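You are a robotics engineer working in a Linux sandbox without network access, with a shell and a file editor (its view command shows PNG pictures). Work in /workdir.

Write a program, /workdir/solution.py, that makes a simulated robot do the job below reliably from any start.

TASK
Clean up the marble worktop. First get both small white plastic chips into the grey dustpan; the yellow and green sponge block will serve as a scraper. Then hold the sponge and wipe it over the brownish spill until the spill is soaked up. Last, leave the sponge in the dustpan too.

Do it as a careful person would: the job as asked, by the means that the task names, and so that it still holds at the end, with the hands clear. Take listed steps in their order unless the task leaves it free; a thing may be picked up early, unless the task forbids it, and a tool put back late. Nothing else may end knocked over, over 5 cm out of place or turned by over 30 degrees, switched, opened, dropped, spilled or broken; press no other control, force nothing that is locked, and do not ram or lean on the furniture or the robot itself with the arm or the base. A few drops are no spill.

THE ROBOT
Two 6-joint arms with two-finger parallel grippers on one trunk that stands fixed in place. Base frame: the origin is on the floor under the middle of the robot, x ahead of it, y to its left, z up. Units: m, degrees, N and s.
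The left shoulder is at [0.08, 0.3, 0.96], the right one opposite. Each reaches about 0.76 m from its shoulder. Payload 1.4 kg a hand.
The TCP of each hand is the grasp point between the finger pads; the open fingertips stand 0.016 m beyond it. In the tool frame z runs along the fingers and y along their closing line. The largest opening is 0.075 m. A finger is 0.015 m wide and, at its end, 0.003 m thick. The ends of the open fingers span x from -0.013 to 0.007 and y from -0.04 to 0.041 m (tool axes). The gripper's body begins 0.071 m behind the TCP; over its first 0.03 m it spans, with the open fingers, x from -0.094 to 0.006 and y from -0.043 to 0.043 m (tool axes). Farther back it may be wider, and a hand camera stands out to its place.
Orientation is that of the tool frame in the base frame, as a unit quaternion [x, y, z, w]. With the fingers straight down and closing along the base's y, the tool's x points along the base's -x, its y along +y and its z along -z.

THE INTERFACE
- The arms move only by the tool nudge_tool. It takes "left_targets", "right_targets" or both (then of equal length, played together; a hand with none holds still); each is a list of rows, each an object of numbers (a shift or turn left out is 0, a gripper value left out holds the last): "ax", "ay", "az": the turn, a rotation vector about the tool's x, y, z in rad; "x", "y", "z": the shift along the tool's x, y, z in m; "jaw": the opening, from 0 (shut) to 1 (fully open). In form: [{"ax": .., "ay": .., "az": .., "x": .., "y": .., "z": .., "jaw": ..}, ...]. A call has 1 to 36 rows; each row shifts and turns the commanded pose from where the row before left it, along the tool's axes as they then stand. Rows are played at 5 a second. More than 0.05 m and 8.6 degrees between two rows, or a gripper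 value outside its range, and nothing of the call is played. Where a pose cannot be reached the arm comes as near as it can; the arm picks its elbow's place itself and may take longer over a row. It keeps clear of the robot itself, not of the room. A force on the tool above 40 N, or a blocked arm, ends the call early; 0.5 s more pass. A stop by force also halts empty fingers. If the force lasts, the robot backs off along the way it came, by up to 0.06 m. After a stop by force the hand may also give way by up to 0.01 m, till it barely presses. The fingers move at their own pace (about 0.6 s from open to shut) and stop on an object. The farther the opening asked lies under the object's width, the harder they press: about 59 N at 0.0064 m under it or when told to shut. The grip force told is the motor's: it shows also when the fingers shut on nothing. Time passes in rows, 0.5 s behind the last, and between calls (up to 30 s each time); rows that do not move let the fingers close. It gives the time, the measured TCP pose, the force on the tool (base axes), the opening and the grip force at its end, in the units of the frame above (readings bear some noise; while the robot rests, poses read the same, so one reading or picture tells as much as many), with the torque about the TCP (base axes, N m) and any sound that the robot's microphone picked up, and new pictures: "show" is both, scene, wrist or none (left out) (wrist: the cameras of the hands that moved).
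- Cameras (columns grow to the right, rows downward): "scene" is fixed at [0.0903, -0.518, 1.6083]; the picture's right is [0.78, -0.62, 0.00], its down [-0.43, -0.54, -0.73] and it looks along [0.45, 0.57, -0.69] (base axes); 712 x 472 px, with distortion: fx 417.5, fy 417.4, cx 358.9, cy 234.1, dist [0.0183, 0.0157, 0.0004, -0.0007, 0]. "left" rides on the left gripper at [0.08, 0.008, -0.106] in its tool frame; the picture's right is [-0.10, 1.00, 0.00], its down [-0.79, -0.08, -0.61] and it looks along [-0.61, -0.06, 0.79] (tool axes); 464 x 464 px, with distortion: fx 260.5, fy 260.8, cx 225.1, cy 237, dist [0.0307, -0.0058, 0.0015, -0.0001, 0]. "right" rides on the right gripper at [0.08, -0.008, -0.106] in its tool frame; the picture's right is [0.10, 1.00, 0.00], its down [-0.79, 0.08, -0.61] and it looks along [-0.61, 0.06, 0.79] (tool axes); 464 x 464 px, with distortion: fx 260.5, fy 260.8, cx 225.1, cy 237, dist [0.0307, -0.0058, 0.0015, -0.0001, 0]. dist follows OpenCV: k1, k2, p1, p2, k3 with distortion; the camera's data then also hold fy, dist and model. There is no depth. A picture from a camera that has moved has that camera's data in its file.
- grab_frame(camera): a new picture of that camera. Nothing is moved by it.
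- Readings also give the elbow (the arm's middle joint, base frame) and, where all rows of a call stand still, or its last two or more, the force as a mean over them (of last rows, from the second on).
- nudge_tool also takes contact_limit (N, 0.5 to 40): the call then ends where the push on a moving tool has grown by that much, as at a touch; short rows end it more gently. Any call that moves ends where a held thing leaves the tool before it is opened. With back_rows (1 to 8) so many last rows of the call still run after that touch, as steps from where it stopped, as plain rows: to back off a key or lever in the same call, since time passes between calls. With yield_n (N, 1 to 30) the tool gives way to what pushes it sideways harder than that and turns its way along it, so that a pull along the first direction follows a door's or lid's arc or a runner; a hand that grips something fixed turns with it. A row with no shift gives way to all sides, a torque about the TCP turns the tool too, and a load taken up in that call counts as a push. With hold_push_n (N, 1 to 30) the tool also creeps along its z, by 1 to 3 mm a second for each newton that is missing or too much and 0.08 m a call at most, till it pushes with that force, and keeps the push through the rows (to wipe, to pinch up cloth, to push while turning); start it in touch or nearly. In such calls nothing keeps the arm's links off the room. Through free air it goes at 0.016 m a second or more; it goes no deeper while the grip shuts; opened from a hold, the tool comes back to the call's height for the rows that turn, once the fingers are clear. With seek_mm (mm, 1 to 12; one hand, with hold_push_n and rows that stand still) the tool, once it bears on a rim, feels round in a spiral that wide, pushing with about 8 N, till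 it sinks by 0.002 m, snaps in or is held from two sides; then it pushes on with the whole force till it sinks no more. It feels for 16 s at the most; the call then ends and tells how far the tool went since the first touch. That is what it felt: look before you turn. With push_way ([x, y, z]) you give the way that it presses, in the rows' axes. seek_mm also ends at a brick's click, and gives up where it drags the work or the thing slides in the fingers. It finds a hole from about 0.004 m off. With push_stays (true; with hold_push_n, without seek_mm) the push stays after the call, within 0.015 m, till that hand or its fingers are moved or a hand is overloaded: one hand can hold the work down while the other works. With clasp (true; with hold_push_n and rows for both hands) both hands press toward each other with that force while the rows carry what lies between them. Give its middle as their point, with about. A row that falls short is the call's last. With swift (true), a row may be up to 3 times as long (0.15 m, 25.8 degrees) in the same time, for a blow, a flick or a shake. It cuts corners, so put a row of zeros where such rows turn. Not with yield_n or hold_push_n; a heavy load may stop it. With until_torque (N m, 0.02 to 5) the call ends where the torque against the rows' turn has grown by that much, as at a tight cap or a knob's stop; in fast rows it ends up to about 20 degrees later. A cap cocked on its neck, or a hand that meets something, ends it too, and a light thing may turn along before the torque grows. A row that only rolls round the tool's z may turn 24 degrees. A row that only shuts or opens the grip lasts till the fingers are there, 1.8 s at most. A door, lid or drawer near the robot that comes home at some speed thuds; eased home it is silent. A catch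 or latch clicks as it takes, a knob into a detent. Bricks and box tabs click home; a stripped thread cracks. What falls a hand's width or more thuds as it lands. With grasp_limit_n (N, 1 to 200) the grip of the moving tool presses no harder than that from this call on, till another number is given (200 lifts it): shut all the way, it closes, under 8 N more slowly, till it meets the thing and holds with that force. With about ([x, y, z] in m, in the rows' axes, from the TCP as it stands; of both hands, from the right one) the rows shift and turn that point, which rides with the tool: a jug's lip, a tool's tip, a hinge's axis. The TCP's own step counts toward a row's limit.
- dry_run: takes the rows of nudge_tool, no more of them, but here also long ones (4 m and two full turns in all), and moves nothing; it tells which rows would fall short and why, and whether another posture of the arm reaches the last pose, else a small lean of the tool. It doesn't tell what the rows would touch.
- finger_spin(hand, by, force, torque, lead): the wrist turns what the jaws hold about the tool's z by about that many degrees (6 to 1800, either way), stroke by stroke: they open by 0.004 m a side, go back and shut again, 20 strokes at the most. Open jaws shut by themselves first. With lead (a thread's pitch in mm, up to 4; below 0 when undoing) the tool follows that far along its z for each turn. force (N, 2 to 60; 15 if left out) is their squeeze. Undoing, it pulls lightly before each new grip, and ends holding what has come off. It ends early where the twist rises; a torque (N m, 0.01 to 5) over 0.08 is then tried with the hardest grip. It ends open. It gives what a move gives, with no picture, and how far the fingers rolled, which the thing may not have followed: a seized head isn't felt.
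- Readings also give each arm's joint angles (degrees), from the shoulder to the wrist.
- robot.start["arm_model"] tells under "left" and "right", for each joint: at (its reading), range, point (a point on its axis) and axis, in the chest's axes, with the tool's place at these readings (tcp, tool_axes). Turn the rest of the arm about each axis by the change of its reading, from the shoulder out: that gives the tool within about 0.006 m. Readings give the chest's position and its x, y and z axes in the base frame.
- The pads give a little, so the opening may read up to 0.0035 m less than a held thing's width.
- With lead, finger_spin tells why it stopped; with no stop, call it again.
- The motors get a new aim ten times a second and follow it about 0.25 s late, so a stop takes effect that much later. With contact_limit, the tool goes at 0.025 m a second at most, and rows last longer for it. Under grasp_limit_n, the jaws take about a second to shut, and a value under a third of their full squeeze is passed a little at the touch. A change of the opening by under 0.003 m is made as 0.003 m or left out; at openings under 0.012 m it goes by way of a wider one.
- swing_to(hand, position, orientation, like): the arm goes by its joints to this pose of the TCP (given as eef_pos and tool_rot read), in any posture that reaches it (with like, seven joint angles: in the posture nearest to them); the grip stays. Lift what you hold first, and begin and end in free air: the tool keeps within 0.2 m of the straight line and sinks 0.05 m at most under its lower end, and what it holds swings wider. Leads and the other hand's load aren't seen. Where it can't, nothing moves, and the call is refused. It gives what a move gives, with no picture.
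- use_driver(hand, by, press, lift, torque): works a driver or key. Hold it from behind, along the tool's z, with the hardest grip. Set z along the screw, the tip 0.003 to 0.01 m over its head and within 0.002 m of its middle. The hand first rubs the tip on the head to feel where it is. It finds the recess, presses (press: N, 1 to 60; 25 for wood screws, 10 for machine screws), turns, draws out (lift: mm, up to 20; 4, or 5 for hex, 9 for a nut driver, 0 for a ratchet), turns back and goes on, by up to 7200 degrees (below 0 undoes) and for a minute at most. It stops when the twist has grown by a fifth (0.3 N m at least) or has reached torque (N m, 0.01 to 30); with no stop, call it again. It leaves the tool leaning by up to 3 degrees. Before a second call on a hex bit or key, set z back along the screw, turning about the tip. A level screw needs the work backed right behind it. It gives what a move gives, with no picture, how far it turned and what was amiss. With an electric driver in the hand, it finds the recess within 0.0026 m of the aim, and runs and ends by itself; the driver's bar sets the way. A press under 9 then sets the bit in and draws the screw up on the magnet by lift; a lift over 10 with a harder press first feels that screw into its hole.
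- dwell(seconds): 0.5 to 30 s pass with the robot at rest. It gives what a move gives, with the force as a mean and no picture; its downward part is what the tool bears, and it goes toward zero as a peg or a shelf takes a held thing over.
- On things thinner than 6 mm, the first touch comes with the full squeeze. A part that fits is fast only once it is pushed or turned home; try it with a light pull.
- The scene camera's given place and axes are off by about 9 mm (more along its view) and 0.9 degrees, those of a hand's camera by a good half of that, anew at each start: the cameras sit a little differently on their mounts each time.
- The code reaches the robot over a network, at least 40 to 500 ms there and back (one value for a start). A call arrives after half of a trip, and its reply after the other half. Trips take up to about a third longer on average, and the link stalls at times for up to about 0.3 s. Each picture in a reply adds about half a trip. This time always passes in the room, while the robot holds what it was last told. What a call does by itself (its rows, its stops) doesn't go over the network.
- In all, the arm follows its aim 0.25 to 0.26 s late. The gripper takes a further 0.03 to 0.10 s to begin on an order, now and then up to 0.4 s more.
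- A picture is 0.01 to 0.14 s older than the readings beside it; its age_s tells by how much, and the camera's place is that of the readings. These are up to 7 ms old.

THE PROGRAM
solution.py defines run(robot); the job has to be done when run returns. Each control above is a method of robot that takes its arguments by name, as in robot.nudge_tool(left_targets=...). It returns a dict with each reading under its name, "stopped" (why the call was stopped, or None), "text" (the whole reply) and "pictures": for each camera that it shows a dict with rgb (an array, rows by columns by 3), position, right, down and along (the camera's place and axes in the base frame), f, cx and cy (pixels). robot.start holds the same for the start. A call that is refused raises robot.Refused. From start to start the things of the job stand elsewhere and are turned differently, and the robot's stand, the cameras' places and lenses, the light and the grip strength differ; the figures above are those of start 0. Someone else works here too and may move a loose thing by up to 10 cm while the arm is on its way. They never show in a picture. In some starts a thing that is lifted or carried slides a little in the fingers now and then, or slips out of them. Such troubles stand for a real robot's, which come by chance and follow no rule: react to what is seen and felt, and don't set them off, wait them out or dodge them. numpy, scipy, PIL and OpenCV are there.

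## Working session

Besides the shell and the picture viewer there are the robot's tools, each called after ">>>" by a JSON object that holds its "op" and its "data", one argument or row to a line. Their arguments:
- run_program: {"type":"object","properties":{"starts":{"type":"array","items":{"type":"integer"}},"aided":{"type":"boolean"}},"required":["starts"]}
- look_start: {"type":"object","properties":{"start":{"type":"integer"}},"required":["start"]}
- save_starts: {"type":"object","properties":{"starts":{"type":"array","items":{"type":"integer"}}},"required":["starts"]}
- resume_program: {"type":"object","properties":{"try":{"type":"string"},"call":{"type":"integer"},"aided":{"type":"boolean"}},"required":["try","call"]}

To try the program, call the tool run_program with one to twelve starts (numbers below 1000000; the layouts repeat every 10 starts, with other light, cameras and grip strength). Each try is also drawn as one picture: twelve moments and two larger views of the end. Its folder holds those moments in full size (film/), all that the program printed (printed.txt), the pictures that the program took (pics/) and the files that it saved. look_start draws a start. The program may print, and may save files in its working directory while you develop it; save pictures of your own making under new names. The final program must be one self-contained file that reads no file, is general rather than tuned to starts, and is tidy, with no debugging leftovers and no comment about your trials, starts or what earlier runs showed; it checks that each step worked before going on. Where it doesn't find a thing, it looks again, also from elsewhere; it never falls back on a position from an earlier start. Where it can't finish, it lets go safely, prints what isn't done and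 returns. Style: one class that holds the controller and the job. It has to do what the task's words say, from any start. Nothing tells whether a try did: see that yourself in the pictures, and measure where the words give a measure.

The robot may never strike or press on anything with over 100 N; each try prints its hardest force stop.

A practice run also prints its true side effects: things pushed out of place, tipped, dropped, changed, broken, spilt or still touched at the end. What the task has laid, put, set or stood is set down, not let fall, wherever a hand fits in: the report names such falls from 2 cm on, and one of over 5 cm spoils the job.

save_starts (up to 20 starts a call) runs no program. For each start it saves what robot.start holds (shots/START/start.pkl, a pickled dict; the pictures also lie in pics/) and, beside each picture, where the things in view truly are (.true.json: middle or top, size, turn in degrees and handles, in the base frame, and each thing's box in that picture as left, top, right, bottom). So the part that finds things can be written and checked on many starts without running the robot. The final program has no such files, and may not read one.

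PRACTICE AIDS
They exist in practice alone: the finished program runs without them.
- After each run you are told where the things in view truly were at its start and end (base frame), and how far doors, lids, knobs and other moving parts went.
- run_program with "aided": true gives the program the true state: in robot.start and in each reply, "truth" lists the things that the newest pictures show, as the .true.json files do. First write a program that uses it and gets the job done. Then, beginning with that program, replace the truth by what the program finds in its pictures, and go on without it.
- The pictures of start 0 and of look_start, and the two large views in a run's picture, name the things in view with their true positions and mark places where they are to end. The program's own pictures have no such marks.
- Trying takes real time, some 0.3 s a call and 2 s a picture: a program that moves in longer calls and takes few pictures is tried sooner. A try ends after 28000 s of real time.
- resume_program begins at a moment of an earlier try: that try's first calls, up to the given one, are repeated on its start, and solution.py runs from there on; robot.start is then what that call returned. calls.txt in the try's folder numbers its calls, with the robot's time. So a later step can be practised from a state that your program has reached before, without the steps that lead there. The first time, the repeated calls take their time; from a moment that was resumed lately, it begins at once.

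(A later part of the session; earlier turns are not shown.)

```bash
cd /workdir/dev && cat p_job.py
```

```text
    # ------------------------------------------------------------------ looking for things

    def picture(self, name):
        """A new picture, with the camera's place put right as far as that is known."""
        cam = self.robot.grab_frame(camera=name)["pictures"][name]
        if name == "scene":
            return moved_camera(cam, self.scene_error[:3], self.scene_error[3:], cam["position"])
        position, rotation = self.pose(name)
        sunk = self.sinks[name] * UP
        return moved_camera(cam, rotation @ self.mounts[name] - sunk, rotation @ self.leans[name], position + sunk)

    def views(self, hand, ys):
        """The scene camera's view and then, as long as more are asked for, a hand's from above these y."""
        yield self.picture("scene")
        for y in ys:
            spot = np.array([(self.edge or MAP_X[0] + 0.1) - 0.01, y, CLEAR + 0.06])
            azimuth = bearing(spot - [0.06, 0.3 * HANDS[hand], 0]) / 2
            if self.go(hand, (spot, attitude(azimuth, 25)), spot[2]):
                yield self.picture(hand)

    def lookout(self, hand, places):
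        """Take the held sponge to where the arm hides the least of these places."""
        cam, side = self.robot.start["pictures"]["scene"], HANDS[hand]
        options = []
        for i, y in enumerate((0.45, 0.53, 0.61, 0.05)):
            pose = holding(self.edge + 0.07, side * y, side * (y - 0.3) * 100, self.grip["tilt"], 0.06 if i < 3 else 0.1)
            joints = self.solve(hand, pose)
            if joints is not None:
                options.append((self.hidden(cam, places, {hand: joints}).mean() + 0.01 * i, pose))
        return self.carry(hand, min(options, key=lambda option: option[0])[1])

    def locate_edge(self):
        for cam in self.views("left", (0.3, 0.1)):
            line = self.find_edge(cam)
            if line is not None:
                self.edge = float(np.polyval(line, 0.05))
                return
        raise RuntimeError("the worktop's edge can't be found")

    def locate_pan(self):
        for hand in HANDS:
            self.rest(hand)
        searches = [(np.array([self.edge + 0.13, 0, yaw]), (0.12, 0.3)) for yaw in (0, 70)]
        searches = searches if self.pan is None else [(self.pan, 0.13), *searches]
        for cam in self.views("left", (0.2, 0.05)):
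            for search in searches:
                pan = self.find_pan(cam, *search)
                if pan is not None:
                    self.pan = pan
                    return
        raise RuntimeError("the dustpan can't be found")

    def sponge_in(self, cam):
        return self.find_sponge(cam, np.array([self.edge + 0.12, 0.0, TOP]), (0.16, 0.7))

    def locate_sponge(self, hand):
        self.rest(hand)
        for cam in self.views(hand, HANDS[hand] * np.array([0.4, 0.2, 0.0, 0.55])):
            self.sponge = self.sponge_in(cam)
            if self.sponge:
                return
        raise RuntimeError("the sponge can't be found")

    def sight_sponge(self, hand, known_yaw=None):
        """Measure the sponge with a hand's camera. From high enough, that also tells how the hand sinks and leans."""
        position, rotation = self.pose(hand)
        high = position[2] > TOP + 0.058
        self.sponge = self.find_sponge(self.picture(hand), position, 0.2, pivot=position,
                                       play=0.02 if high else 0.003, known_yaw=known_yaw)
        if high and self.sponge and self.sponge["whole"] and self.sponge["misfit"] < 0.005:
            self.leans[hand] += rotation.T @ [*self.sponge["lean"], 0]
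            sink = np.clip(self.sinks[hand] + self.sponge["at"][2] - TOP, -0.008, 0.02)
            self.sponge["at"][2] -= sink - self.sinks[hand]
            self.sinks[hand] = sink
        return self.sponge

    def in_pan(self, places, depth=0.0):
        """Whether places lie in the dustpan, by at least this depth from its lip."""
        ahead, left = relative(places, *self.pan)
        return (depth - PAN_HALF_DEPTH < ahead) & (ahead < PAN_HALF_DEPTH) & (np.abs(left) < PAN_HALF_WIDTH)

    def pan_walls(self):
        """Points along the top of the dustpan's walls and handle."""
        points = self.pan_edges()[0]
        handle = np.linspace((PAN_HALF_DEPTH, 0, PAN_WALL), (PAN_HANDLE, 0, PAN_WALL + 0.015), 16)
        return placed(np.vstack([points[32:], handle]), *self.pan)

    def chips_in(self, cam, known=(), before=None):
        """The two likeliest chips in a picture; known ones that the arms hide are kept.

        With an earlier picture and the chips that it showed, marks in the marble are ruled out,
        and whatever else is new on the worktop counts too: a chip may have been set on its end.
        """
        rims = project(cam, self.pan_walls())
        sponge = next((np.argwhere(whole)[::7, ::-1] for _, whole in self.sponge_masks(cam)), rims)
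        spots = self.chip_spots(cam, (self.edge - 0.04, -0.55), (self.edge + 0.27, self.pan[1] + 0.09))
        if before:
            now, then = fine_detail(cam["rgb"]), fine_detail(before["rgb"])
            new = morph(np.maximum(np.minimum(now, now - then), np.minimum(-now, then - now)) > 0.13, cv2.MORPH_CLOSE, 5)
            marks = [cast(cam, np.argwhere(mark).mean(0)[::-1], TOP + CHIP[2])[0] - CHIP[2] * UP
                     for mark in blobs(morph(new, cv2.MORPH_OPEN, 3), 25) if mark.sum() < 1000]
            likely = np.reshape([*marks, *(cast(cam, pixel, TOP)[0] for pixel in before["chips"])], (-1, 3))
            spots = [(score, spot) for score, spot in spots
                     if gaps(spot, *self.pan, PAN) < 0.02 or norm(likely - spot, axis=1).min() < 0.025]
            spots += [(0.2, mark) for mark in marks if gaps(mark, *self.pan, PAN) > 0.012
                      and mark[0] < self.edge + 0.25 and -0.45 < mark[1] < self.pan[1]]
        chips = [chip for chip in known if self.hidden(cam, chip)]
        for score, spot in spots:
            ahead = relative(spot, *self.pan)[0]
            possible = ahead < 0.09 if self.in_pan(spot) else spot[0] > self.edge + 0.008 and spot[1] < self.pan[1]
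            pixel, width = project(cam, spot + CHIP[2] * UP), cam["f"] * CHIP[1] / norm(spot - cam["position"])
            crowded = min(norm(rims - pixel, axis=1).min() / 0.6, norm(sponge - pixel, axis=1).min() / 1.8) < width
            if score > (0.4 if crowded else 0.13) and possible and not self.hidden(cam, spot):
                chips += [spot] if all(norm(spot - chip) > (0.015 if score > 0.35 else 0.03) for chip in chips) else []
        return chips[:2]

    def locate_chips(self):
        """Look until two chips are seen, if need be with the right hand's camera too."""
        self.rest("right")
        self.chips = []
        for i, cam in enumerate(self.views("right", (-0.05, -0.22, -0.4))):
            seen = self.chips_in(cam, before=None if i else self.before.get("turned"))
            self.chips = (self.chips + [new for new in seen if all(norm(new - chip) > 0.035 for chip in self.chips)])[:2]
            if len(self.chips) == 2:
                break
        self.rest("right")

    def spill_in(self, cam, before=None):
        """The places on the open worktop that are stained brown; an earlier picture lets pale ones show too."""
        tint, grid = self.brownness(cam)
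        stain = morph((tint > 0.15) & (tint < 0.45), cv2.MORPH_OPEN, 3)
        if before is not None:
            marble = self.brownness({**cam, "rgb": before["rgb"]})[0]
            marble[around((marble > 0.12) & (marble < 0.45), 5, 7)] = 0
            stain = (cv2.medianBlur((tint - marble).astype(np.float32), 5) > 0.06) & (tint < 0.45)
            stain &= norm(grid - self.spill.mean(0), axis=2) < 0.13
        stain &= (np.abs(grid[..., 0] - self.edge - 0.12) < 0.11) & ~self.in_pan(grid, -0.005)
        stain[stain] = ~self.hidden(cam, grid[stain])
        patches = blobs(stain, 20)
        return grid[np.any(patches[:1] if before is None else patches, 0)] if patches else np.empty((0, 3))

    def remember(self, name):
        """Keep the scene's picture, and the pixels of the chips in it, for telling later what has changed."""
        cam = self.picture("scene")
        self.before[name] = {"rgb": cam["rgb"], "chips": [project(cam, chip) for chip in self.chips]}

    def locate_spill(self):
        for cam in self.views("left", (0.25, 0.1)):
            self.spill = self.spill_in(cam)
            if len(self.spill) > 100:
                return
        raise RuntimeError("the spill can't be found")

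    # ------------------------------------------------------------------ camera corrections

    def align_hand_camera(self, hand):
        """Correct a hand camera's place by where it shows the fingertips."""
        for y in (0.3, 0.2, 0.4):
            if not self.go(hand, (np.array([self.edge - 0.02, y * HANDS[hand], CLEAR]), attitude(0, 16))):
                continue
            self.jaws(hand, 0.2)
            narrow = self.picture(hand)
            self.jaws(hand, 1.0)
            shift = self.fingertip_shift(self.picture(hand), narrow, self.pose(hand))
            if shift is not None:
                self.mounts[hand] += shift
                return

    def align_scene_camera(self, hand):
        """Correct the scene camera by where a hand measures the sponge, if it lies still meanwhile."""
        for _ in range(3):
            before = self.sponge_in(self.picture("scene"))
            self.sponge = before or self.sponge
            self.hover(hand, SPONGE_TILTS)
            self.rest(hand)
            cam = self.picture("scene")
            after = self.sponge_in(cam)
            if not after:
                return
            if before and norm(before["at"] - after["at"]) < 0.005:
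                break
        places = [np.r_[sponge["at"][:2], TOP + SPONGE[2]] for sponge in (after, self.sponge)]
        self.sightings.append((project(cam, places[0]), places[1]))
        pixels, places = map(np.array, zip(*self.sightings))
        given = self.robot.start["pictures"]["scene"]

        def misses(error):
            view = moved_camera(given, error[:3], error[3:], given["position"])
            return np.r_[(project(view, places) - pixels).ravel() / 1.5, error / np.repeat([0.012, 0.016], 3)]

        self.scene_error = least_squares(misses, np.zeros(6), x_scale=0.01).x
        self.locate_edge()

    # ------------------------------------------------------------------ the sponge

    def hover(self, hand, tilts):
        """Bring the open hand over the sponge, wherever that has got to; gives the azimuth and tilt."""
        for _ in range(6):
            if not self.sponge:
                self.locate_sponge(hand)
            (x, y, _), yaw = self.sponge["at"], self.sponge["yaw"]
            extra = self.sponge["standing"] * (SPONGE[1] - SPONGE[2]) + self.in_reach_of_pan(x, y) * 0.02
            outward = bearing(self.sponge["at"] - [0.06, 0.3 * HANDS[hand], 0])
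            azimuth = nearest_turn(yaw, outward)
            options = product((*tilts, *FAR_TILTS), (azimuth, azimuth - np.copysign(180, azimuth)))
            choice = next(((way, tilt) for tilt, way in options if self.reaches(
                hand, [holding(x, y, way, tilt, height) for height in (GRIP_HEIGHT, 0.052 + extra)])), None)
            over = self.above(hand, holding(x, y, *(choice or (outward, 42)), 0.052 + extra), TOP + 0.075 + extra)
            if self.go(hand, (over[0] + 0.005 * UP, over[1])):
                self.settle(hand, over, 0.006, tries=1)
            if self.sight_sponge(hand) and norm(self.sponge["at"][:2] - [x, y]) < 0.02:
                if choice and abs(nearest_turn(self.sponge["yaw"] - yaw, 0)) < 15:
                    return choice
        raise RuntimeError("the hand can't get over the sponge")

    def in_reach_of_pan(self, x, y):
        return self.pan is not None and bool(norm(self.pan_walls()[:, :2] - [x, y], axis=1).min() < 0.06)

    def topple_sponge(self, hand, azimuth, tilt):
        """Tip a sponge that stands on its side over, so that its green face is up again."""
        middle, green_side = self.sponge["at"], heading(self.sponge["yaw"] + 90)
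        start, end = (holding(*(middle + reach * green_side)[:2], azimuth, tilt, 0.062) for reach in (0.04, -0.025))
        self.jaws(hand, 0.0)
        if self.go(hand, start):
            self.follow(hand, [end], 0.008)
        self.rise(hand, CLEAR)
        self.jaws(hand, 1.0)
        self.sponge = None

    def take_sponge(self, hand, tilts):
        """Grip the sponge across its width. The fingers clear it by little, so the camera guides them."""
        for _ in range(5):
            azimuth, tilt = self.hover(hand, tilts)
            if self.sponge["standing"]:
                self.topple_sponge(hand, azimuth, tilt)
                continue
            for _ in range(4):
                (x, y, foot), azimuth = self.sponge["at"], nearest_turn(self.sponge["yaw"], azimuth)
                foot = np.clip(foot - TOP, -0.003, 0.008)
                self.settle(hand, holding(x, y, azimuth, tilt, foot + SPONGE[2] + 0.02), 0.003)
                if not self.sight_sponge(hand, azimuth) or self.sponge["standing"]:
                    break
                ahead, left = relative(self.pose(hand)[0], *self.sponge["at"][:2], azimuth)
                skew = nearest_turn(self.sponge["yaw"] - bearing(self.pose(hand)[1][:, 1]) - 90, 0)
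                if abs(skew) > 20 or abs(left) > 0.025:
                    break
                if abs(left) < 0.002 and abs(ahead + GRIP_BACK) < 0.008 and abs(skew) < 4:
                    self.settle(hand, holding(*self.sponge["at"][:2], azimuth, tilt, foot + GRIP_HEIGHT), 0.003, 0.008, 2)
                    self.jaws(hand, 0.0, SPONGE_SQUEEZE)
                    position = self.pose(hand)[0]
                    self.grip = {"hand": hand, "tilt": tilt, "height": position[2] - TOP + DROOP}
                    self.follow(hand, [(position + 0.035 * UP, self.pose(hand)[1])], 0.012)
                    if self.holds_sponge(hand):
                        return
                    break
            self.let_go(hand)
        raise RuntimeError("the sponge can't be gripped")

    def holds_sponge(self, hand):
        """Whether the sponge sits between the fingers as it was gripped, by their width and the camera."""
        if self.grip is None or not 0.012 < self.state[f"{hand}_width"] < 0.06:
            return False
        for _, outline in self.sponge_masks(self.picture(hand)):
            first = self.grip.setdefault("outline", outline)
            self.iou = (outline & first).sum() / (outline | first).sum()
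            return outline.sum() > 4000 and (outline & first).sum() > 0.7 * (outline | first).sum()
        return False

    def let_go(self, hand):
        """Open the hand and lift it off."""
        self.jaws(hand, 1.0)
        self.grip = None
        self.rise(hand, TOP + 0.075)

    def held(self, x, y, azimuth, lift):
        """The tool pose that has the held sponge at x, y with its foot this far over the worktop."""
< truncated lines 277-391 >
...e
            seen = self.find_pan(self.picture("scene"), self.pan, 0.13)
            doubted = not doubted and seen is not None and norm((seen - self.pan)[:2]) > 0.015
            if not doubted:
                self.lift_pan_along(hand, grip, way)
        raise RuntimeError("the dustpan can't be brought to its place")

    def lift_pan_along(self, hand, grip, way):
        self.settle(hand, self.pan_grip(way[0], *grip, 0.008), 0.005, 0.015, 2)
        self.follow(hand, [self.pan_grip(way[0], *grip)], 0.008)
        if 0.001 < self.jaws(hand, 0.0) < 0.01:
            self.pan_untouched = False
            self.settle(hand, self.pan_grip(way[0], *grip, PAN_LIFT), 0.006, 0.008, 2)
            for leg in np.array_split(way[1:], (len(way) + 1) // 3):
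                if self.state[f"{hand}_width"] < 0.001:
                    break
                self.pan = leg[-1]
                if not self.follow(hand, [self.pan_grip(pan, *grip, PAN_LIFT) for pan in leg], 0.016):
                    break
            else:
                self.follow(hand, [self.pan_grip(way[-1], *grip, PAN_LIFT / 2)], 0.008)
            position, rotation = self.pose(hand)
            if self.state[f"{hand}_width"] > 0.001:
                self.follow(hand, [(np.r_[position[:2], self.pan_grip(self.pan, *grip)[0][2]], rotation)], 0.008)
        self.jaws(hand, 1.0)
        position, rotation = self.pose(hand)
        self.settle(hand, (np.r_[position[:2] - 0.03 * rotation[:2, 2], TOP + 0.075], rotation), 0.012, tries=2)

    # ------------------------------------------------------------------ scraping

    def loose_chips(self, depth=0.05):
        return [chip for chip in self.chips if not self.in_pan(chip, depth)]

    def stroke(self, chip, way_out, way_in, slant, side, offset, depth):
        """A chip's track into the pan, and the x, y and azimuth of the sponge that pushes it.

        The track leaves in one direction and curves into another, at a distance to the left of the
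        lip's middle. It then crosses the lip at a slant to the sponge's face: that turns a chip
        broadside, where it would jam end-on. The chip rides offset from the middle of that face.
        """
        def inside(place):
            return relative(place, *self.pan)[0][0] + PAN_HALF_DEPTH

        def onward(start, way, goal):
            length = max(goal - inside(start), 0.01) / np.cos(np.radians(way))
            return np.linspace(start, start + length * heading(self.pan[2] + way), LAST_STEPS + 1)[1:]

        if inside(chip) < -0.055:
            entry = placed([(-0.04 - PAN_HALF_DEPTH, side, 0)], *self.pan)[0]
            first, last, span = heading(way_out), heading(self.pan[2] + way_in), norm(entry - chip) / 3
            t = np.linspace(0, 1, 16)[:, None]
            track = np.vstack([chip - 0.028 * first, (1 - t) ** 3 * chip + 3 * t * (1 - t) ** 2 * (chip + span * first)
                               + 3 * t ** 2 * (1 - t) * (entry - span * last) + t ** 3 * entry])
            ways = bearing(np.gradient(track, axis=0))
        else:
            track, ways = np.array([chip - 0.035 * heading(self.pan[2] + way_in + slant), chip]), []
        track = np.vstack([track, onward(track[-1], way_in + slant, 0.02)])
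        track = np.vstack([track, onward(track[-1], way_in, depth)])
        ways = np.r_[ways, np.full(len(track) - len(ways), self.pan[2] + way_in)]
        middles = track - (SPONGE[1] / 2 + 0.011) * heading(ways) - offset * heading(ways - 90)
        return track, np.c_[middles[:, :2], ways - 90]

    def stroke_cost(self, track, poses, other, walls):
        """How much a stroke bends, and what it risks with the edge, the other chip, the walls and clutter."""
        inland = track[1:, 0] - self.edge
        cost = 0.012 * np.abs(np.diff(poses[:, 2])).sum() + 100 * max(0, min(inland[0], 0.07) - inland.min())
        cost += 150 * max(0, 0.06 - inland[0]) * max(0, 0.5 + np.sin(np.radians(poses[0, 2])))
        cost += 40 * max(0, self.edge - poses[0, 0])
        cost += 400 * max(0, 0.012 - gaps(walls, *poses.T).min())
        cost += 200 * max(0, np.abs(relative(track[-2 * LAST_STEPS:], *self.pan)[1]).max() + 0.04 - PAN_HALF_WIDTH)
        clutter = gaps(self.clutter, *poses.T).min(0, initial=1)
        cost += 100 * max(0, 0.015 - clutter.min(initial=1)) + 0.1 * (clutter == 0).sum()
        if other is not None and self.in_pan(other, 0.04):
            cost += 15 * max(0, 0.045 - norm(track[-1] - other))
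        elif other is not None:
            room = gaps(other, *poses.T)[:, 0] - CHIP[0] / 2
            ahead, left = relative(other, *poses[np.argmax(room < 0.004)])
            cost += 600 * max(0, 0.012 - room[0])
            if room.min() < 0.004 and abs(ahead) < 0.03 and left > 0:
                cost += 1.5
            else:
                cost += 250 * max(0, 0.012 - room.min()) * (2 if other[0] - self.edge < 0.07 else 1)
        return cost

    def plan_stroke(self, tilt):
        """The sponge's poses for the safest stroke within the right arm's reach."""
        walls, options, reached = self.pan_walls()[::2], [], {}
        for chip in self.loose_chips():
            other = next((each for each in self.chips if each is not chip), None)
            for shape in product(range(40, 151, 10), (12, 24), (-45, 35), (-0.07, -0.045, -0.02, 0.005, 0.03), (-0.01, 0.006, 0.022)):
                track, poses = self.stroke(chip, *shape, 0.12)
                cost = self.stroke_cost(track, poses, other, walls) + 2 * abs(chip[1] - self.pan[1]) + 0.5 * (shape[2] > 0)
                cost += 12 * abs(relative(track[-1], *self.pan)[1][0] + 0.04) + 40 * abs(shape[4] - 0.006)
                options += [(cost + 25 * (0.12 - depth), chip, (*shape, depth)) for depth in (0.12, 0.105, 0.09)]
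        for _, chip, shape in sorted(options, key=lambda option: option[0])[:2500]:
            poses = self.stroke(chip, *shape)[1]
            for pose, height in [(poses[-1], 0.05), (poses[0], 0.055), *product(poses[::5], [GRIP_HEIGHT + DROOP])]:
                key = (*np.round(pose, 3), height)
                if key not in reached:
                    reached[key] = self.reaches("right", [holding(*pose, tilt, height)])
                if not reached[key]:
                    break
            else:
                return poses
        raise RuntimeError("a chip is out of reach")

    def update_chips(self, known):
        """See where the dustpan and the chips are now."""
        cam = self.picture("scene")
        if self.hidden(cam, self.pan_walls()).mean() < 0.2:
            pan = self.find_pan(cam, self.pan, 0.13)
            self.pan = self.pan if pan is None else pan
        self.chips = self.chips_in(cam, known, self.before["turned"])

    def survey(self, known):
        """Clear the scene camera's view of the chips and their way to the dustpan, and look."""
        if self.grip:
            self.lookout("right", np.vstack([np.linspace(chip, np.r_[self.pan[:2], TOP], 6) for chip in self.chips]))
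        if not self.grip:
            self.rest("right")
        self.update_chips(known)

    def hold_pan(self):
        """Press on the back of the dustpan's floor with the left fingertips, or the chips would shove it."""
        spot = placed([(0.07, 0.01, PAN_FLOOR + 0.024)], *self.pan)[0]
        self.jaws("left", 0.1)
        if self.go("left", (spot, attitude(-20, 32))):
            self.press("left", 6)

    def push_along(self, poses):
        """Push a chip along a stroke, in short legs. The sponge is pressed down, or it would roll over the chip."""
        curve, (crossing, run_in) = poses[2:-2 * LAST_STEPS], np.split(poses[-2 * LAST_STEPS:], 2)
        count = int(norm(np.diff(curve[:, :2], axis=0), axis=1).sum() / 0.06) + 1
        self.settle("right", self.held(*poses[0], 0.005), 0.004, 0.01, 3)
        while len(curve) > count and self.pose("right")[0][0] + GRIP_BACK < self.edge - 0.005:
            self.follow("right", [self.held(*curve[0], 0.001)], 0.01)
            curve = curve[1:]
        self.press("right", SCRAPE_FORCE)
        for leg in filter(len, [*np.array_split(curve, count), crossing, run_in]):
            self.slide("right", [self.held(*pose, 0) for pose in leg[::-2][::-1]], SCRAPE_FORCE, 0.012)
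            if self.state["stopped"] or norm(self.pose("right")[0][:2] - self.held(*leg[-1], 0)[0][:2]) > 0.035:
                break
        position, rotation = self.pose("right")
        self.follow("right", [(position - 0.02 * rotation[:, 1] + 0.035 * UP, rotation)], 0.015)
        self.rise("right", TOP + self.grip["height"] + 0.04)

    def scrape_once(self):
        poses = self.plan_stroke(self.grip["tilt"])
        self.hold_pan()
        if self.carry("right", self.held(*poses[0], 0.03)):
            self.push_along(poses)
            self.still_holds("right")
        self.rest("left")
        self.jaws("left", 1.0)
        self.survey([chip for chip in self.chips if gaps(chip, *poses.T).min() > CHIP[0]])

    def scrape_chips(self):
        """Scrape until no chip is left outside, and lay the sponge down for the left hand."""
        for _ in range(14):
            if not self.loose_chips():
                if self.grip:
                    self.place_sponge("right", *self.handover_spot(self.pan))
                self.rest("right")
                if len(self.chips) < 2:
                    self.locate_chips()
                if not self.loose_chips():
                    return
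            elif self.grip:
                self.scrape_once()
            else:
                self.take_sponge("right", FAR_TILTS)
                self.survey(self.chips)
        raise RuntimeError("a chip won't go into the dustpan")

    # ------------------------------------------------------------------ wiping

    def wipe_spill(self):
        """Wipe until no stain shows, and at least twice."""
        stain = np.vstack([self.spill, self.spill_in(self.picture("scene"), self.before["home"])])
        wipes = 0
        for _ in range(8):
            if not self.grip:
                self.take_sponge("left", self.tilts_for("left", *self.pan[:2] - [0.02, -0.03], -15))
            if self.wipe(stain) and self.lookout("left", self.spill):
                wipes += 1
                cam = self.picture("scene")
                left_over = self.spill_in(cam, self.before["home"])
                if wipes > 1 and not len(left_over):
                    return
                stain = left_over if len(left_over) else self.spill
        if wipes < 2 or len(self.spill_in(cam)) > len(self.spill) / 10:
            raise RuntimeError("the spill doesn't go away")

    def wipe(self, stain):
        """Rub the sponge to and fro over a stain, in lanes side by side."""
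        low, high = stain.min(0), stain.max(0)
        ys = np.linspace(low[1] + 0.008, high[1] - 0.008, int((high[1] - low[1]) / 0.03) + 2)
        ys = np.maximum(ys, self.pan_walls()[:, 1].max() + SPONGE[1] / 2 + 0.014)
        xs = np.clip(np.linspace(low[0] - 0.005, high[0] + 0.005, 12), self.edge + 0.03, self.edge + 0.17)
        xs = [xs[0]] + [x for x in xs if self.reaches("left", [self.held(x, ys[0], 0, 0)])]
        if not self.carry("left", self.held(xs[0], ys[0], 0, 0.025)):
            return False
        self.settle("left", self.held(xs[0], ys[0], 0, 0.008), 0.004, 0.01, 3)
        self.press("left", WIPE_FORCE)
        for y in ys:
            self.slide("left", [self.held(x, y, 0, 0) for x in (xs[0], xs[-1], xs[0])], WIPE_FORCE, 0.012)
        self.rise("left", TOP + self.grip["height"] + 0.035)
        return self.still_holds("left")

    # ------------------------------------------------------------------ the job

    def spot_in_pan(self):
        """The place on the dustpan's floor that has the most room for the sponge."""
        offsets = np.array(list(product(np.arange(-0.03, 0.041, 0.01), np.arange(-0.06, 0.061, 0.01), (0, -15, -30))))
        spots = np.c_[placed(offsets * [1, 1, 0], *self.pan)[:, :2], offsets[:, 2] + self.pan[2]]
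        room = np.minimum(gaps(self.chips, *spots.T).min(1, initial=1) - CHIP[0] / 2,
                          gaps(self.pan_walls(), *spots.T).min(1) - 0.012)
        costs = -np.minimum(room, 0.015) * 10 + norm(offsets[:, :2], axis=1) - 0.0003 * offsets[:, 2]
        tilt = self.grip["tilt"] if self.grip else FAR_TILTS[-1]
        for spot in spots[np.argsort(costs)]:
            if self.reaches("left", [holding(*spot, tilt, height) for height in (0.06, GRIP_HEIGHT)]):
                return spot
        raise RuntimeError("the dustpan is out of reach")

    def get_ready(self):
        """Clear the view, put the cameras right and find the things."""
        for hand in HANDS:
            self.follow(hand, [(np.r_[self.pose(hand)[0][:2], TOP + 0.08], attitude(0, 16))], 0.045)
            self.rest(hand)
        self.locate_edge()
        for hand in HANDS:
            self.align_hand_camera(hand)
            self.rest(hand)
        self.align_scene_camera("left")
        self.locate_pan()
        self.chips = self.chips_in(self.picture("scene"))
        self.remember("home")
        self.locate_spill()
        self.park_sponge()

    def gather_chips(self):
        """Turn the dustpan to the chips, scrape them in and put it back; True if they are still in it then."""
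        self.move_pan(self.scraping_station)
        self.before.pop("turned", None)
        self.locate_chips()
        self.remember("turned")
        self.place_sponge("left", *self.handover_spot(self.pan))
        self.rest("left")
        self.align_scene_camera("right")
        self.locate_pan()
        self.clutter = self.find_clutter(self.picture("scene"), self.edge)
        self.scrape_chips()
        self.park_sponge()
        self.move_pan(lambda: self.pan_home - [0.008, 0.005, 0])
        self.chips = self.chips_in(self.picture("scene"), before=self.before["home"])
        return not self.loose_chips(0.025)

    def work(self):
        self.get_ready()
        if not any(self.gather_chips() for _ in range(3)):
            raise RuntimeError("a chip won't stay in the dustpan")
        self.undone.pop(0)

        self.wipe_spill()
        self.undone.pop(0)

        self.place_sponge("left", *self.spot_in_pan(), floor=0.003)
        self.undone.pop(0)

    def run(self):
        try:
            self.work()
        except (RuntimeError, self.robot.Refused) as trouble:
            print(f"Stopped: {trouble}. Not done: {'; '.join(self.undone)}.")
        self.clear_hands()

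    def clear_hands(self):
        for hand in HANDS:
            position, rotation = self.pose(hand)
            if self.grip and self.grip["hand"] == hand:
                self.follow(hand, [(np.r_[position[:2], TOP + self.grip["height"] - 0.002], rotation)], 0.01)
            if self.state[f"{hand}_width"] < 0.07:
                self.let_go(hand)
            self.rest(hand)


def run(robot):
    WorktopCleaner(robot).run()
```

```bash
cd /workdir/dev && sed -n 274,394p p_job.py
```

```text
    def held(self, x, y, azimuth, lift):
        """The tool pose that has the held sponge at x, y with its foot this far over the worktop."""
        return holding(x, y, azimuth, self.grip["tilt"], self.grip["height"] + lift)

    def carry(self, hand, pose):
        """Carry the sponge to a pose, low unless the dustpan is in the way. False if it slipped."""
        way = np.linspace(self.pose(hand)[0], pose[0], 12)
        passes_pan = self.pan is not None and any(self.in_reach_of_pan(x, y) for x, y, _ in way)
        self.go(hand, pose, TOP + self.grip["height"] + (0.074 if passes_pan else 0.032))
        return self.still_holds(hand)

    def still_holds(self, hand):
        """Check the grip. A sponge that has slid is set down for a new grip, a lost one is looked for."""
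        if self.holds_sponge(hand):
            return True
        position, rotation = self.pose(hand)
        if self.state[f"{hand}_width"] > 0.008 and not self.in_reach_of_pan(*position[:2]):
            self.follow(hand, [(np.r_[position[:2], TOP + self.grip["height"] - 0.002], rotation)], 0.01)
        self.let_go(hand)
        self.sight_sponge(hand)
        return False

    def tilts_for(self, hand, x, y, azimuth):
        """The tilts at which a hand can bring the sponge to a spot, or else the one that reaches the farthest."""
        return [tilt for tilt in SPONGE_TILTS if self.reaches(
            hand, [holding(x, y, azimuth, tilt, height) for height in (GRIP_HEIGHT, 0.06)])] or FAR_TILTS[-1:]

    def place_sponge(self, hand, x, y, azimuth, floor=0.0):
        """Bring the sponge to a spot, and see that it lies there."""
        for _ in range(5):
            if not self.grip:
                self.take_sponge(hand, self.tilts_for(hand, x, y, azimuth))
            if not self.carry(hand, self.held(x, y, azimuth, 0.025)):
                continue
            self.settle(hand, self.held(x, y, azimuth, floor + 0.008), 0.004)
            self.follow(hand, [self.held(x, y, azimuth, floor - 0.005)], 0.006)
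            self.let_go(hand)
            if self.sight_sponge(hand) and not self.sponge["standing"] and norm(self.sponge["at"][:2] - [x, y]) < 0.025:
                return
        raise RuntimeError("the sponge can't be set down where it belongs")

    def park_sponge(self):
        """Lay the sponge on the left, clear of the turning dustpan."""
        self.place_sponge("left", self.edge + 0.07, 0.45, 10)

    def handover_spot(self, pan):
        """A free spot before the dustpan's mouth that both hands reach. It may overlap the lip if it has to."""
        spots = np.array(list(product(self.edge + np.arange(0.03, 0.14, 0.01), np.arange(-0.17, 0.05, 0.005), (-30, -15, 0))))
        inside = relative(spots, *pan)[0] + PAN_HALF_DEPTH
        room = gaps(self.chips, *spots.T).min(1, initial=1) - CHIP[0] / 2
        costs = 30 * np.maximum(0.02 - room, 0) + 3 * np.maximum(inside + 0.05, 0) + 20 * np.maximum(inside + 0.01, 0)
        costs += 2 * np.abs(spots[:, 0] - self.edge - 0.05) - spots[:, 1] + 0.001 * np.abs(spots[:, 2] + 15)
        far = norm(spots[:, :2] - [0.06, 0.3], axis=1)
        for spot in spots[np.argsort(costs + 10 * np.maximum(far - 0.59, 0))]:
            if all(self.reaches(hand, [holding(*spot, tilt, height) for height in (0.06, GRIP_HEIGHT)])
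                   for hand, tilt in zip(HANDS, (45, 42))):
                return spot
        raise RuntimeError("there is no room to pass the sponge from hand to hand")

    # ------------------------------------------------------------------ the dustpan

    def station(self, yaw):
        """The dustpan's place at a yaw: off the chips and off the spill, which it would smear, and else far left."""
        x = self.edge + PAN_ROOM - np.abs(heading(yaw)[:2]) @ PAN / 2
        ys = self.pan_home[1] + np.arange(-0.02, 0.12, 0.002)
        costs = (gaps(self.spill, x, ys, yaw, PAN) < 0.012).mean(1) - 0.1 * ys
        costs += 20 * np.maximum(0.035 - gaps(self.loose_chips(), x, ys, yaw, PAN).min(1, initial=1), 0)
        return np.array([x, ys[np.argmin(costs)], yaw])

    def scraping_station(self):
        """The dustpan's pose that faces the chips; it turns less if the sponge needs the room before its mouth."""
        for yaw in (88, 82, 76):
            pan = self.station(yaw)
            if gaps(self.handover_spot(pan), *pan, PAN) > 0.012:
                break
        return pan

    @staticmethod
    def pan_grip(pan, depth, tilt, lift=0.0):
        """The tool pose that pinches the dustpan's left wall, which rises with the depth from the lip."""
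        return placed([(depth - PAN_HALF_DEPTH, PAN_HALF_WIDTH, 0.01 + 0.12 * depth + lift)], *pan)[0], attitude(pan[2], tilt)

    def over_pan(self, hand, pan, grip):
        """A pose from which the open hand comes down over the wall, or None if there is none in reach."""
        for back, lift in ((0.045, 0.055), (0.02, 0.055), (0, 0.05), (0.045, 0.042)):
            position, rotation = self.pan_grip(pan, *grip, lift)
            pose = position - back * heading(pan[2]), rotation
            if self.reaches(hand, [pose]):
                return pose
        return None

    def plan_pan_leg(self, way):
        """A hand and its grip for the dustpan's way, or for a first part of it; and that part."""
        reached = np.array([[self.reaches(hand, [self.pan_grip(pan, *grip, lift) for lift in (PAN_LIFT, 0.0)])
                             and self.over_pan(hand, pan, grip) is not None for pan in way] for hand, grip in PAN_GRIPS])
        from_start, to_end = reached.cumprod(1).sum(1), reached[:, ::-1].cumprod(1).sum(1)
        count = from_start.max()
        if count < 2:
            raise RuntimeError("the dustpan is out of reach")
        if count < len(way) or abs(way[-1][2] - way[0][2]) > 65:
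            count = np.clip(len(way) // 2 + 1, min(len(way) - to_end.max() + 2, count), count)
        return *PAN_GRIPS[np.argmax(from_start >= count)], way[:count]

    def move_pan(self, goal):
        """Lift the dustpan to a goal. A long turn takes more than one grip."""
        doubted = False
        for _ in range(8):
            self.locate_pan()
            if self.pan_untouched:
                self.pan_home = self.pan
            end = goal()
            if norm((self.pan - end)[:2]) < 0.02 and abs((self.pan - end)[2]) < 8:
                return
            yaws = np.linspace(self.pan[2], end[2], int(abs(end[2] - self.pan[2]) / 10) + 2)[1:-1]
            hand, grip, way = self.plan_pan_leg([self.pan, *map(self.station, yaws), end])
            if not self.go(hand, self.over_pan(hand, self.pan, grip), TOP + 0.09):
                continue
            seen = self.find_pan(self.picture("scene"), self.pan, 0.13)
            doubted = not doubted and seen is not None and norm((seen - self.pan)[:2]) > 0.015
            if not doubted:
```

```bash
cd /workdir/dev && cat p_see.py debug.py s.sh build.sh
```

```text
    # ------------------------------------------------------------------ reading pictures

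    @staticmethod
    def top_view(cam, z=TOP):
        """The picture's log colours laid out on the worktop, and each cell's place."""
        grid = np.stack(np.meshgrid(np.arange(*MAP_X, CELL), np.arange(*MAP_Y, CELL), [z], indexing="ij"), -1)[:, :, 0]
        return sample(log_colours(cam), project(cam, grid)), grid

    def find_edge(self, cam):
        """The worktop's front edge, from its blue band: x as a polynomial of y."""
        view, grid = self.top_view(cam)
        view = cv2.GaussianBlur(view, (9, 1), 0)
        blue = np.nan_to_num(view[..., 2] - view[..., 0])
        step = np.zeros_like(blue)
        step[:-3] = np.clip(blue[:-3] - blue[3:], 0, 0.3) * (blue[:-3] > 0.12)
        ys = grid[0, :, 1]
        lines = [(slope, x) for slope in np.arange(-0.12, 0.121, 0.005) for x in np.arange(0.37, 0.62, CELL)]
        rows = np.rint((np.array(lines) @ np.stack([ys, np.ones_like(ys)]) - MAP_X[0]) / CELL).astype(int)
        scores = step[rows.clip(0, len(step) - 1), np.arange(len(ys))].mean(1)
        slope, x = lines[int(np.argmax(scores))]
        return np.array([slope, x + 0.003]) if scores.max() > 0.03 else None

    def find_clutter(self, cam, edge):
        """Places at the back of the worktop that are too dark or too colourful for marble."""
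        view, grid = (cells[::3, ::3] for cells in self.top_view(cam))
        shade = view.mean(2) - np.nanmedian(view)
        return grid[((np.ptp(view, axis=2) > 0.5) | (shade < -0.9)) & (np.abs(grid[..., 0] - edge - 0.27) < 0.07)
                    & (np.abs(grid[..., 1] + 0.25) < 0.27)]

    @staticmethod
    def fingertip_shift(wide, narrow, pose):
        """A hand camera's offset in tool axes, from pictures with wide and narrow jaws, or None."""
        position, rotation = pose
        darker = (log_colours(narrow) - log_colours(wide)).max(2) > 0.25
        rows, columns = np.indices(darker.shape)
        tips = position + FINGERTIPS @ rotation.T
        seen = []
        for tip, root in zip(project(wide, tips), project(wide, tips - 0.02 * rotation[:, 2])):
            finger = blobs(darker & (np.hypot(columns - tip[0], rows - tip[1]) < 36), 40)
            if not finger:
                return None
            pixels = np.argwhere(finger[0])[:, ::-1]
            seen.append(pixels[np.argsort(pixels @ (root - tip))[:5]].mean(0))
        fit = least_squares(lambda shift: np.r_[(project(wide, tips - rotation @ shift) - seen).ravel(), shift / 0.003],
                            np.zeros(3), x_scale=0.005)
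        return fit.x if np.abs(fit.fun[:4]).max() < 3.5 and norm(fit.x) < 0.02 else None

    @staticmethod
    def sponge_masks(cam):
        """For each patch that may be the sponge, the masks of its green layer and of all of it."""
        r, g, b = np.moveaxis(cv2.GaussianBlur(log_colours(cam), (0, 0), 0.7), -1, 0)
        tint = (r + g) / 2 - b
        deep = morph((g - r > 0.18) & (g - b > 0.08), cv2.MORPH_OPEN, 3)
        green = morph((g - r > 0.1) & (g - b > 0.0), cv2.MORPH_OPEN, 3)
        yellow = (tint > 0.3) & around((tint > 0.45) & (r - g < 0.2) & ~green, 2, 3)
        for pad in [pad for pad in blobs(morph(green, cv2.MORPH_CLOSE, 3), 20) if deep[pad].mean() > 0.2][:6]:
            yield pad, next(whole for whole in blobs(morph(pad | yellow, cv2.MORPH_CLOSE, 5), 20) if whole[pad].any())

    def find_sponge(self, cam, near, within, **hints):
        """The sponge's pose if it shows within a distance of a place, or None."""
        for masks in self.sponge_masks(cam):
            ray = cast(cam, np.argwhere(masks[1]).mean(0)[::-1], TOP + SPONGE[2] / 2)[0] - cam["position"]
            by_size = cam["f"] * SPONGE[0] / np.sqrt(masks[1].sum())
            middle = cam["position"] + ray * min(1.0, by_size / norm(ray))
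            if (np.abs(middle - near)[:2] < np.add(within, 0.03)).all() and abs(middle[2] - TOP) < 0.1:
                sponge = self.fit_sponge(cam, masks, middle, **hints)
                if sponge["misfit"] < 0.06 and (np.abs(sponge["at"] - near)[:2] < within).all():
                    return sponge
        return None

    @staticmethod
    def fit_sponge(cam, masks, middle, pivot=None, play=0.02, known_yaw=None):
        """The sponge's pose from its outlines.

        For a hand camera, pivot is the TCP: its true height is then fitted too, and its lean
        within about the play (rad).
        "standing" tells that it is on a long side, with its green face to the left of its yaw.
        """
        ways = heading(np.arange(0, 360, 15))[:, :2].T
        reach, clipped = [], []
        for mask in masks:
            pixels = np.argwhere(mask)[:, ::-1]
            outermost = pixels[np.argmax(pixels @ ways, 0)]
            reach.append((pixels @ ways).max(0))
            clipped.append(((outermost < 2) | (outermost > np.array(mask.shape[::-1]) - 3)).any(1))
        flat = [rounded_box(*SPONGE[:2], low, SPONGE[2]) for low in (SPONGE[2] - PAD, 0.001)]
        standing = [box[:, [0, 2, 1]] + [0, -SPONGE[2] / 2, SPONGE[1] / 2] for box in flat]

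        def misses(v, boxes):
            view = cam if pivot is None else moved_camera(cam, -v[3] * UP, [v[4], v[5], 0], pivot)
            out = []
            for box, seen, cut, weight in zip(boxes, reach, clipped, (1.0, 0.4)):
                miss = (project(view, placed(box, v[0], v[1], v[2] * 100)) @ ways).max(0) - seen
                out.append(weight * np.where(cut, np.minimum(miss, 0), miss))
            return np.concatenate(out + [v[3:] / [0.004, play, play]])

        span, away = np.sqrt(masks[1].sum()) + 30, heading(bearing(middle - cam["position"]))
        guesses = [(flat, [known_yaw], 0.02)] if known_yaw is not None else []
        fits = []
        for boxes, yaws, enough in (*guesses, (flat, range(0, 180, 30), 0.008), (standing, range(0, 360, 60), 0)):
            for yaw in yaws:
                start = min(([*(middle + beyond * away)[:2], yaw / 100, 0, 0, 0] for beyond in (0, 0.015, 0.03, 0.045)),
                            key=lambda v: np.abs(misses(np.array(v), boxes)).sum())
                fit = least_squares(misses, start, args=(boxes,), loss="soft_l1",
                                    x_scale=[0.01, 0.01, 0.1, 0.01, 0.05, 0.05], max_nfev=30)
                errors = np.abs(fit.fun) / span * (1.0 if boxes is flat else 1.5)
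                fits.append({"at": np.array([*fit.x[:2], TOP + fit.x[3]]), "yaw": fit.x[2] * 100, "lean": fit.x[4:],
                             "standing": boxes is standing, "whole": not np.any(clipped[0]),
                             "misfit": errors[:-3].mean(), "doubt": errors.mean()})
            best = min(fits, key=lambda each: each["doubt"])
            if best["doubt"] < enough:
                break
        return best

    @staticmethod
    def pan_edges():
        """Points along the dustpan's edges, the way across each, and which side is the brighter."""
        d, w = PAN_HALF_DEPTH, PAN_HALF_WIDTH
        lines = [((-d, 0.002 - w, 0), (-d, w - 0.002, 0), (-1, 0, 0), 1),
                 ((PAN_LIP - d, 0.01 - w, 0.002), (PAN_LIP - d, w - 0.01, 0.002), (1, 0, 0), 1),
                 ((d, -w, PAN_WALL), (d, w, PAN_WALL), (1, 0, 0), 0)]
        for side in (-1, 1):
            lines += [((-d, side * (w - 0.002), 0), (PAN_LIP - d, side * w, 0.01), (0, side, 0), 1),
                      ((PAN_LIP - d, side * w, 0.01), (0.05, side * w, PAN_WALL), (0, side, 0), 0),
                      ((0.05, side * w, PAN_WALL), (d, side * w, PAN_WALL), (0, side, 0), 0)]
        return (np.vstack([np.linspace(a, b, 16) for a, b, _, _ in lines]),
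                np.repeat([line[2] for line in lines], 16, 0), np.repeat([line[3] for line in lines], 16))

    def find_pan(self, cam, near, within):
        """The dustpan's middle and the way from its lip to its handle as (x, y, yaw), or None."""
        grey = log_colours(cam).mean(2)
        view, grid = self.top_view(cam)
        plain = np.where(view[..., 2] - view[..., 0] > 0.3, np.nan, view.mean(2))[::2, ::2].astype(np.float32)
        across = np.linspace(-0.09, 0.09, 7)
        strips = np.array([(g - PAN_HALF_DEPTH, s, 0) for g in (-0.008, 0.02, 0.055) for s in across])
        spots = grid[::3, ::3].reshape(-1, 3)
        spots = spots[(np.abs(spots[:, :2] - near[:2]) < within).all(1)]
        guesses = []
        for yaw in near[2] + np.arange(-45, 46, 5):
            cells = (placed(strips, spots[:, 0], spots[:, 1], yaw)[..., 1::-1] - [MAP_Y[0], MAP_X[0]]) / (2 * CELL)
            before, lip, floor = np.moveaxis(sample(plain, cells).reshape(-1, 3, len(across)), 1, 0)
            scores = np.nan_to_num(np.clip(before - lip, -0.3, 0.4) + np.clip(floor - lip, -0.3, 0.4)
                                   - np.abs(lip - np.sort(lip, 1)[:, 2:3]).clip(0, 0.4)).mean(1)
            guesses += [(scores[i], *spots[i, :2], yaw) for i in np.argsort(-scores)[:3]]
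        points, ways, signed = self.pan_edges()

        def match(poses):
            inner, outer = (sample(grey, project(cam, placed(points + k * ways, *poses.T))) for k in (-0.002, 0.002))
            step = np.nan_to_num(outer - inner)
            return np.tanh(np.where(signed, step, np.abs(step)) / 0.25).mean(1)

        def climb(pose):
            nearby = np.stack(np.meshgrid(*[np.arange(-2, 3)] * 3), -1).reshape(-1, 3)
            slides = pose + np.outer(np.arange(-0.04, 0.041, 0.002), heading(pose[2] + 90))
            pose = slides[np.argmax(match(slides))]
            for size in (0.002, 0.002, 0.001, 0.0005):
                poses = pose + nearby * [size, size, size * 500]
                pose = poses[np.argmax(match(poses))]
            return pose

        poses = np.array([climb(near)] + [climb(np.array(guess[1:])) for guess in sorted(guesses, reverse=True)[:10]])
        scores = match(poses)
        self.last_score = scores.max()
        return poses[np.argmax(scores)] if scores.max() > 0.35 else None

    @staticmethod
    def chip_spots(cam, low, high):
        """Places between two corners that look like a chip, as (score, place), the best first."""
        grey = log_colours(cam).min(2)
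        axes = [np.arange(a - 0.025, b + 0.025, 0.001) for a, b in zip(low, high)]
        grid = np.stack(np.meshgrid(*axes, [TOP], indexing="ij"), -1)[:, :, 0]
        tops, feet = (sample(grey, project(cam, grid + h * UP)) for h in (CHIP[2], 0))
        if not np.isfinite(feet).any():
            return []
        grid = grid[25:-25, 25:-25]
        to_camera = cam["position"] - grid

        def at(view, offset):
            i, j = np.rint(offset[:2] * 1000).astype(int) + 25
            return view[i:i + grid.shape[0], j:j + grid.shape[1]]

        face = [(0, 0), (0, 4), (0, -4)] + [(a, b) for a in (-13.5, 13.5) for b in (-4, 4)]
        rim = [(a, b) for a in (-12, 0, 12) for b in (-12.5, 12.5)] + [(a, b) for a in (-22, 22) for b in (-5, 5)]
        model = np.pad(face + [(-8, 0), (8, 0)] + rim, ((0, 0), (0, 1))) / 1000
        scores = np.full(grid.shape[:2], -1.0, np.float32)
        for yaw in range(0, 180, 15):
            offsets = placed(model, 0, 0, yaw) * [1, 1, 0]
            values = np.array([at(tops, offset) for offset in offsets[:9]])
            # A side that faces the camera hides the worktop next to it: look beside its foot.
            ring = np.sort([np.where(to_camera @ offset > 0, at(feet, offset), at(tops, offset))
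                            for offset in offsets[9:]], 0)
            bright = values[:7].mean(0)
            score = (np.minimum(bright - ring[-4:].mean(0), 0.3) + 0.6 * np.clip(bright - values[7:].max(0), 0, 0.35)
                     - values[:7].std(0) - np.maximum(np.nanmedian(feet) - 0.35 - ring[6], 0))
            scores = np.fmax(scores, score)
        peaks = (scores > 0.05) & (scores == cv2.dilate(scores, np.ones((25, 25))))
        return sorted(zip(scores[peaks], grid[peaks]), key=lambda spot: -spot[0])

    def brownness(self, cam):
        """How much browner than the marble each cell of the top view is."""
        view, grid = self.top_view(cam)
        r, g, b = np.moveaxis(cv2.GaussianBlur(view, (0, 0), 0.8), -1, 0)
        tint = (r + g) / 2 - b
        strip = (np.abs(grid[..., 0] - 0.6) < 0.07) & np.isfinite(tint)
        tint = np.nan_to_num(tint - np.median(tint[strip]))
        return np.where((r - g > -0.04) & (r - g < 0.3), tint, 0), grid



# ---------------- development hooks (not part of the final program)
import pickle, time, traceback, sys
PROBE = VERBOSE
np.set_printoptions(precision=3, suppress=True, linewidth=220)
def _short(v):
    if isinstance(v, dict): return '{cam}' if 'rgb' in v else '{' + ', '.join(f'{k}={_short(x)}' for k, x in v.items()) + '}'
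    if callable(v): return ''
    if isinstance(v, np.ndarray): return str(np.round(v, 4)) if v.size < 7 else f'<{v.shape}>'
    if isinstance(v, (tuple, list)): return '(' + ', '.join(_short(x) for x in v[:4]) + ')'
    if isinstance(v, (float, np.floating)): return '%.4g' % v
    return str(v)
class _Proxy:
    def __init__(s, robot): s.r = robot; s.start = robot.start; s.Refused = robot.Refused; s.n = 0; s.t = 0; s.log = []; s.truth = None; s.depth = 0; s.last = {}; s.snaps = {}
    def nudge_tool(s, **k):
        o = s.r.nudge_tool(**k); s.n += 1; s.t = o['time']
        h = 'left' if 'left_targets' in k else 'right'
        s.log.append(('move', s.n, h, k, {a: b for a, b in o.items() if a != 'pictures'}))
        if o['stopped'] or 'reach' in o['text'] or 'sound' in o['text']: print(' ' * s.depth, '!!', s.n, o['stopped'], [l for l in o['text'].split('\n') if not l.startswith(('left_', 'right_', 'chest', 'time'))][:3])
        return o
    def grab_frame(s, camera):
        o = s.r.grab_frame(camera=camera); s.n += 1
        if o.get('truth'):
            for i, t in enumerate(x for x in o['truth'] if x['name'] in ('dustpan', 'sponge', 'corner block')):
                if camera != 'scene' and t['name'] != 'sponge': continue
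                txt = f"{t['name'][:6]} {t['centre']} {t.get('yaw', '')} {t.get('tilt', '')} {t.get('foot_top_z', t.get('top_z'))}"
                if t['name'] == 'dustpan': txt += ' C=' + str(np.array(t['centre']) + 0.0615 * heading(t['yaw']))
                if txt not in s.last: print(' ' * s.depth, '   TRUE', txt); s.last[txt] = 1
        s.log.append(('pic', s.n, camera, {a: b for a, b in o['pictures'][camera].items() if a != 'rgb'}, o.get('truth')))
        return o
def _wrap(name, mode):
    f = getattr(WorktopCleaner, name)
    def g(self, *a, **k):
        p = self.robot
        if mode == 'in': print(' ' * p.depth + f'[{p.n} {p.t:.0f}s] {name}', *map(_short, a)); p.depth += 1
        if mode == 'in': p.snaps.setdefault(p.n, pickle.dumps({k: v for k, v in self.__dict__.items() if k != 'robot'}) if name in ('scrape_once', 'wipe', 'move_pan') else None)
        t0 = time.process_time()
        try: r = f(self, *a, **k)
        finally:
            if mode == 'in': p.depth -= 1
        if mode == 'out': print(' ' * p.depth + f'[{p.n}] {name} ->', _short(r), '%.2f' % self.last_score if name == 'find_pan' else '%.2f' % getattr(self, 'iou', 0) if name == 'holds_sponge' else '', '%.1fs' % (time.process_time() - t0) if time.process_time() - t0 > 1 else '')
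        if mode == 'move':
            pos, R = self.pose(a[0]); goal = a[1][-1]
            e = (pos - goal[0]) * 1000
            if PROBE and {sys._getframe(i).f_code.co_name for i in (1, 2)} & {'push_along', 'lift_pan_along'}: p.grab_frame('scene')
            print(' ' * p.depth + f'[{p.n}] {a[0][0]} {r} at', pos, 'err', e.round(0), 'rot', np.degrees(turn_between(goal[1], R)).round(1), 'F', self.state[a[0] + '_wrist_force'], 'w', self.state[a[0] + '_width'])
        return r
    setattr(WorktopCleaner, name, g)
for _n in 'align_hand_camera align_scene_camera take_sponge place_sponge move_pan lift_pan_along scrape_once hold_pan wipe topple_sponge lookout locate_sponge let_go'.split(): _wrap(_n, 'in')
for _n in 'jaws sight_sponge sponge_in chips_in handover_spot spot_in_pan find_pan find_edge holds_sponge spill_in'.split():
    if hasattr(WorktopCleaner, _n): _wrap(_n, 'out')
_wrap('follow', 'move')
_press = WorktopCleaner.press
def _p(self, h, *a):
    _press(self, h, *a); print(' ' * self.robot.depth + f'[{self.robot.n}] {h[0]} press', self.pose(h)[0], 'F', self.state[h + '_wrist_force'], 'w', self.state[h + '_width'])
WorktopCleaner.press = _p
def run(robot):
    import io, contextlib
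    p = _Proxy(robot); j = WorktopCleaner(p); buf = open('dbg.txt', 'w', buffering=1)
    with contextlib.redirect_stdout(buf):
        try: j.run()
        except Exception: traceback.print_exc(file=sys.stdout)
        print('mounts', j.mounts, 'leans', {h: np.degrees(v) for h, v in j.leans.items()}, 'sinks', j.sinks, 'scene', j.scene_error, 'edge', j.edge)
    buf.close(); t = open('dbg.txt').read()
    print('undone', len(j.undone), {k: t.count('] ' + k) for k in ('take_sponge', 'scrape_once', 'lift_pan_along', 'wipe ', 'holds_sponge -> False', 'locate_sponge', 'topple')}, '!!', t.count('!!'), [l for l in t.split('\n') if l.startswith('Stopped') or 'Error' in l])
    pickle.dump(p.snaps, open('snaps.pkl', 'wb'))
    pickle.dump(p.log, open('log.pkl', 'wb'))
#!/bin/bash
# s.sh RUN FROM TO : compact log
awk -v a="$2" -v b="$3" '{ if (match($0,/\[[0-9]+[] ]/) && RSTART<8) n=substr($0,RSTART+1,RLENGTH-2)+0 } n>=a && n<=b' /workdir/runs/$1/dbg.txt | grep -v "holds_sponge -> True" | sed -E 's/ rot \[[^]]*\]//; s/ True at//; s/  +/ /g; s/\[ /[/g; s/ \]/]/g; s/TRUE/T/' | cut -c1-150
#!/bin/bash
# build.sh [debug|verbose]
cd /workdir/dev
python3 - "$1" <<'P'
import sys
parts=[open(f).read().strip('\n') for f in ('p_head.py','p_move.py','p_see.py','p_job.py')]
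s=parts[0]+'\n\n\n'+'\n\n'.join(parts[1:])+'\n'
if sys.argv[1]: s+='VERBOSE=%s\n'%(sys.argv[1]=='verbose')+open('debug.py').read()
open('../solution.py','w').write(s); compile(s,'s','exec')
P
```

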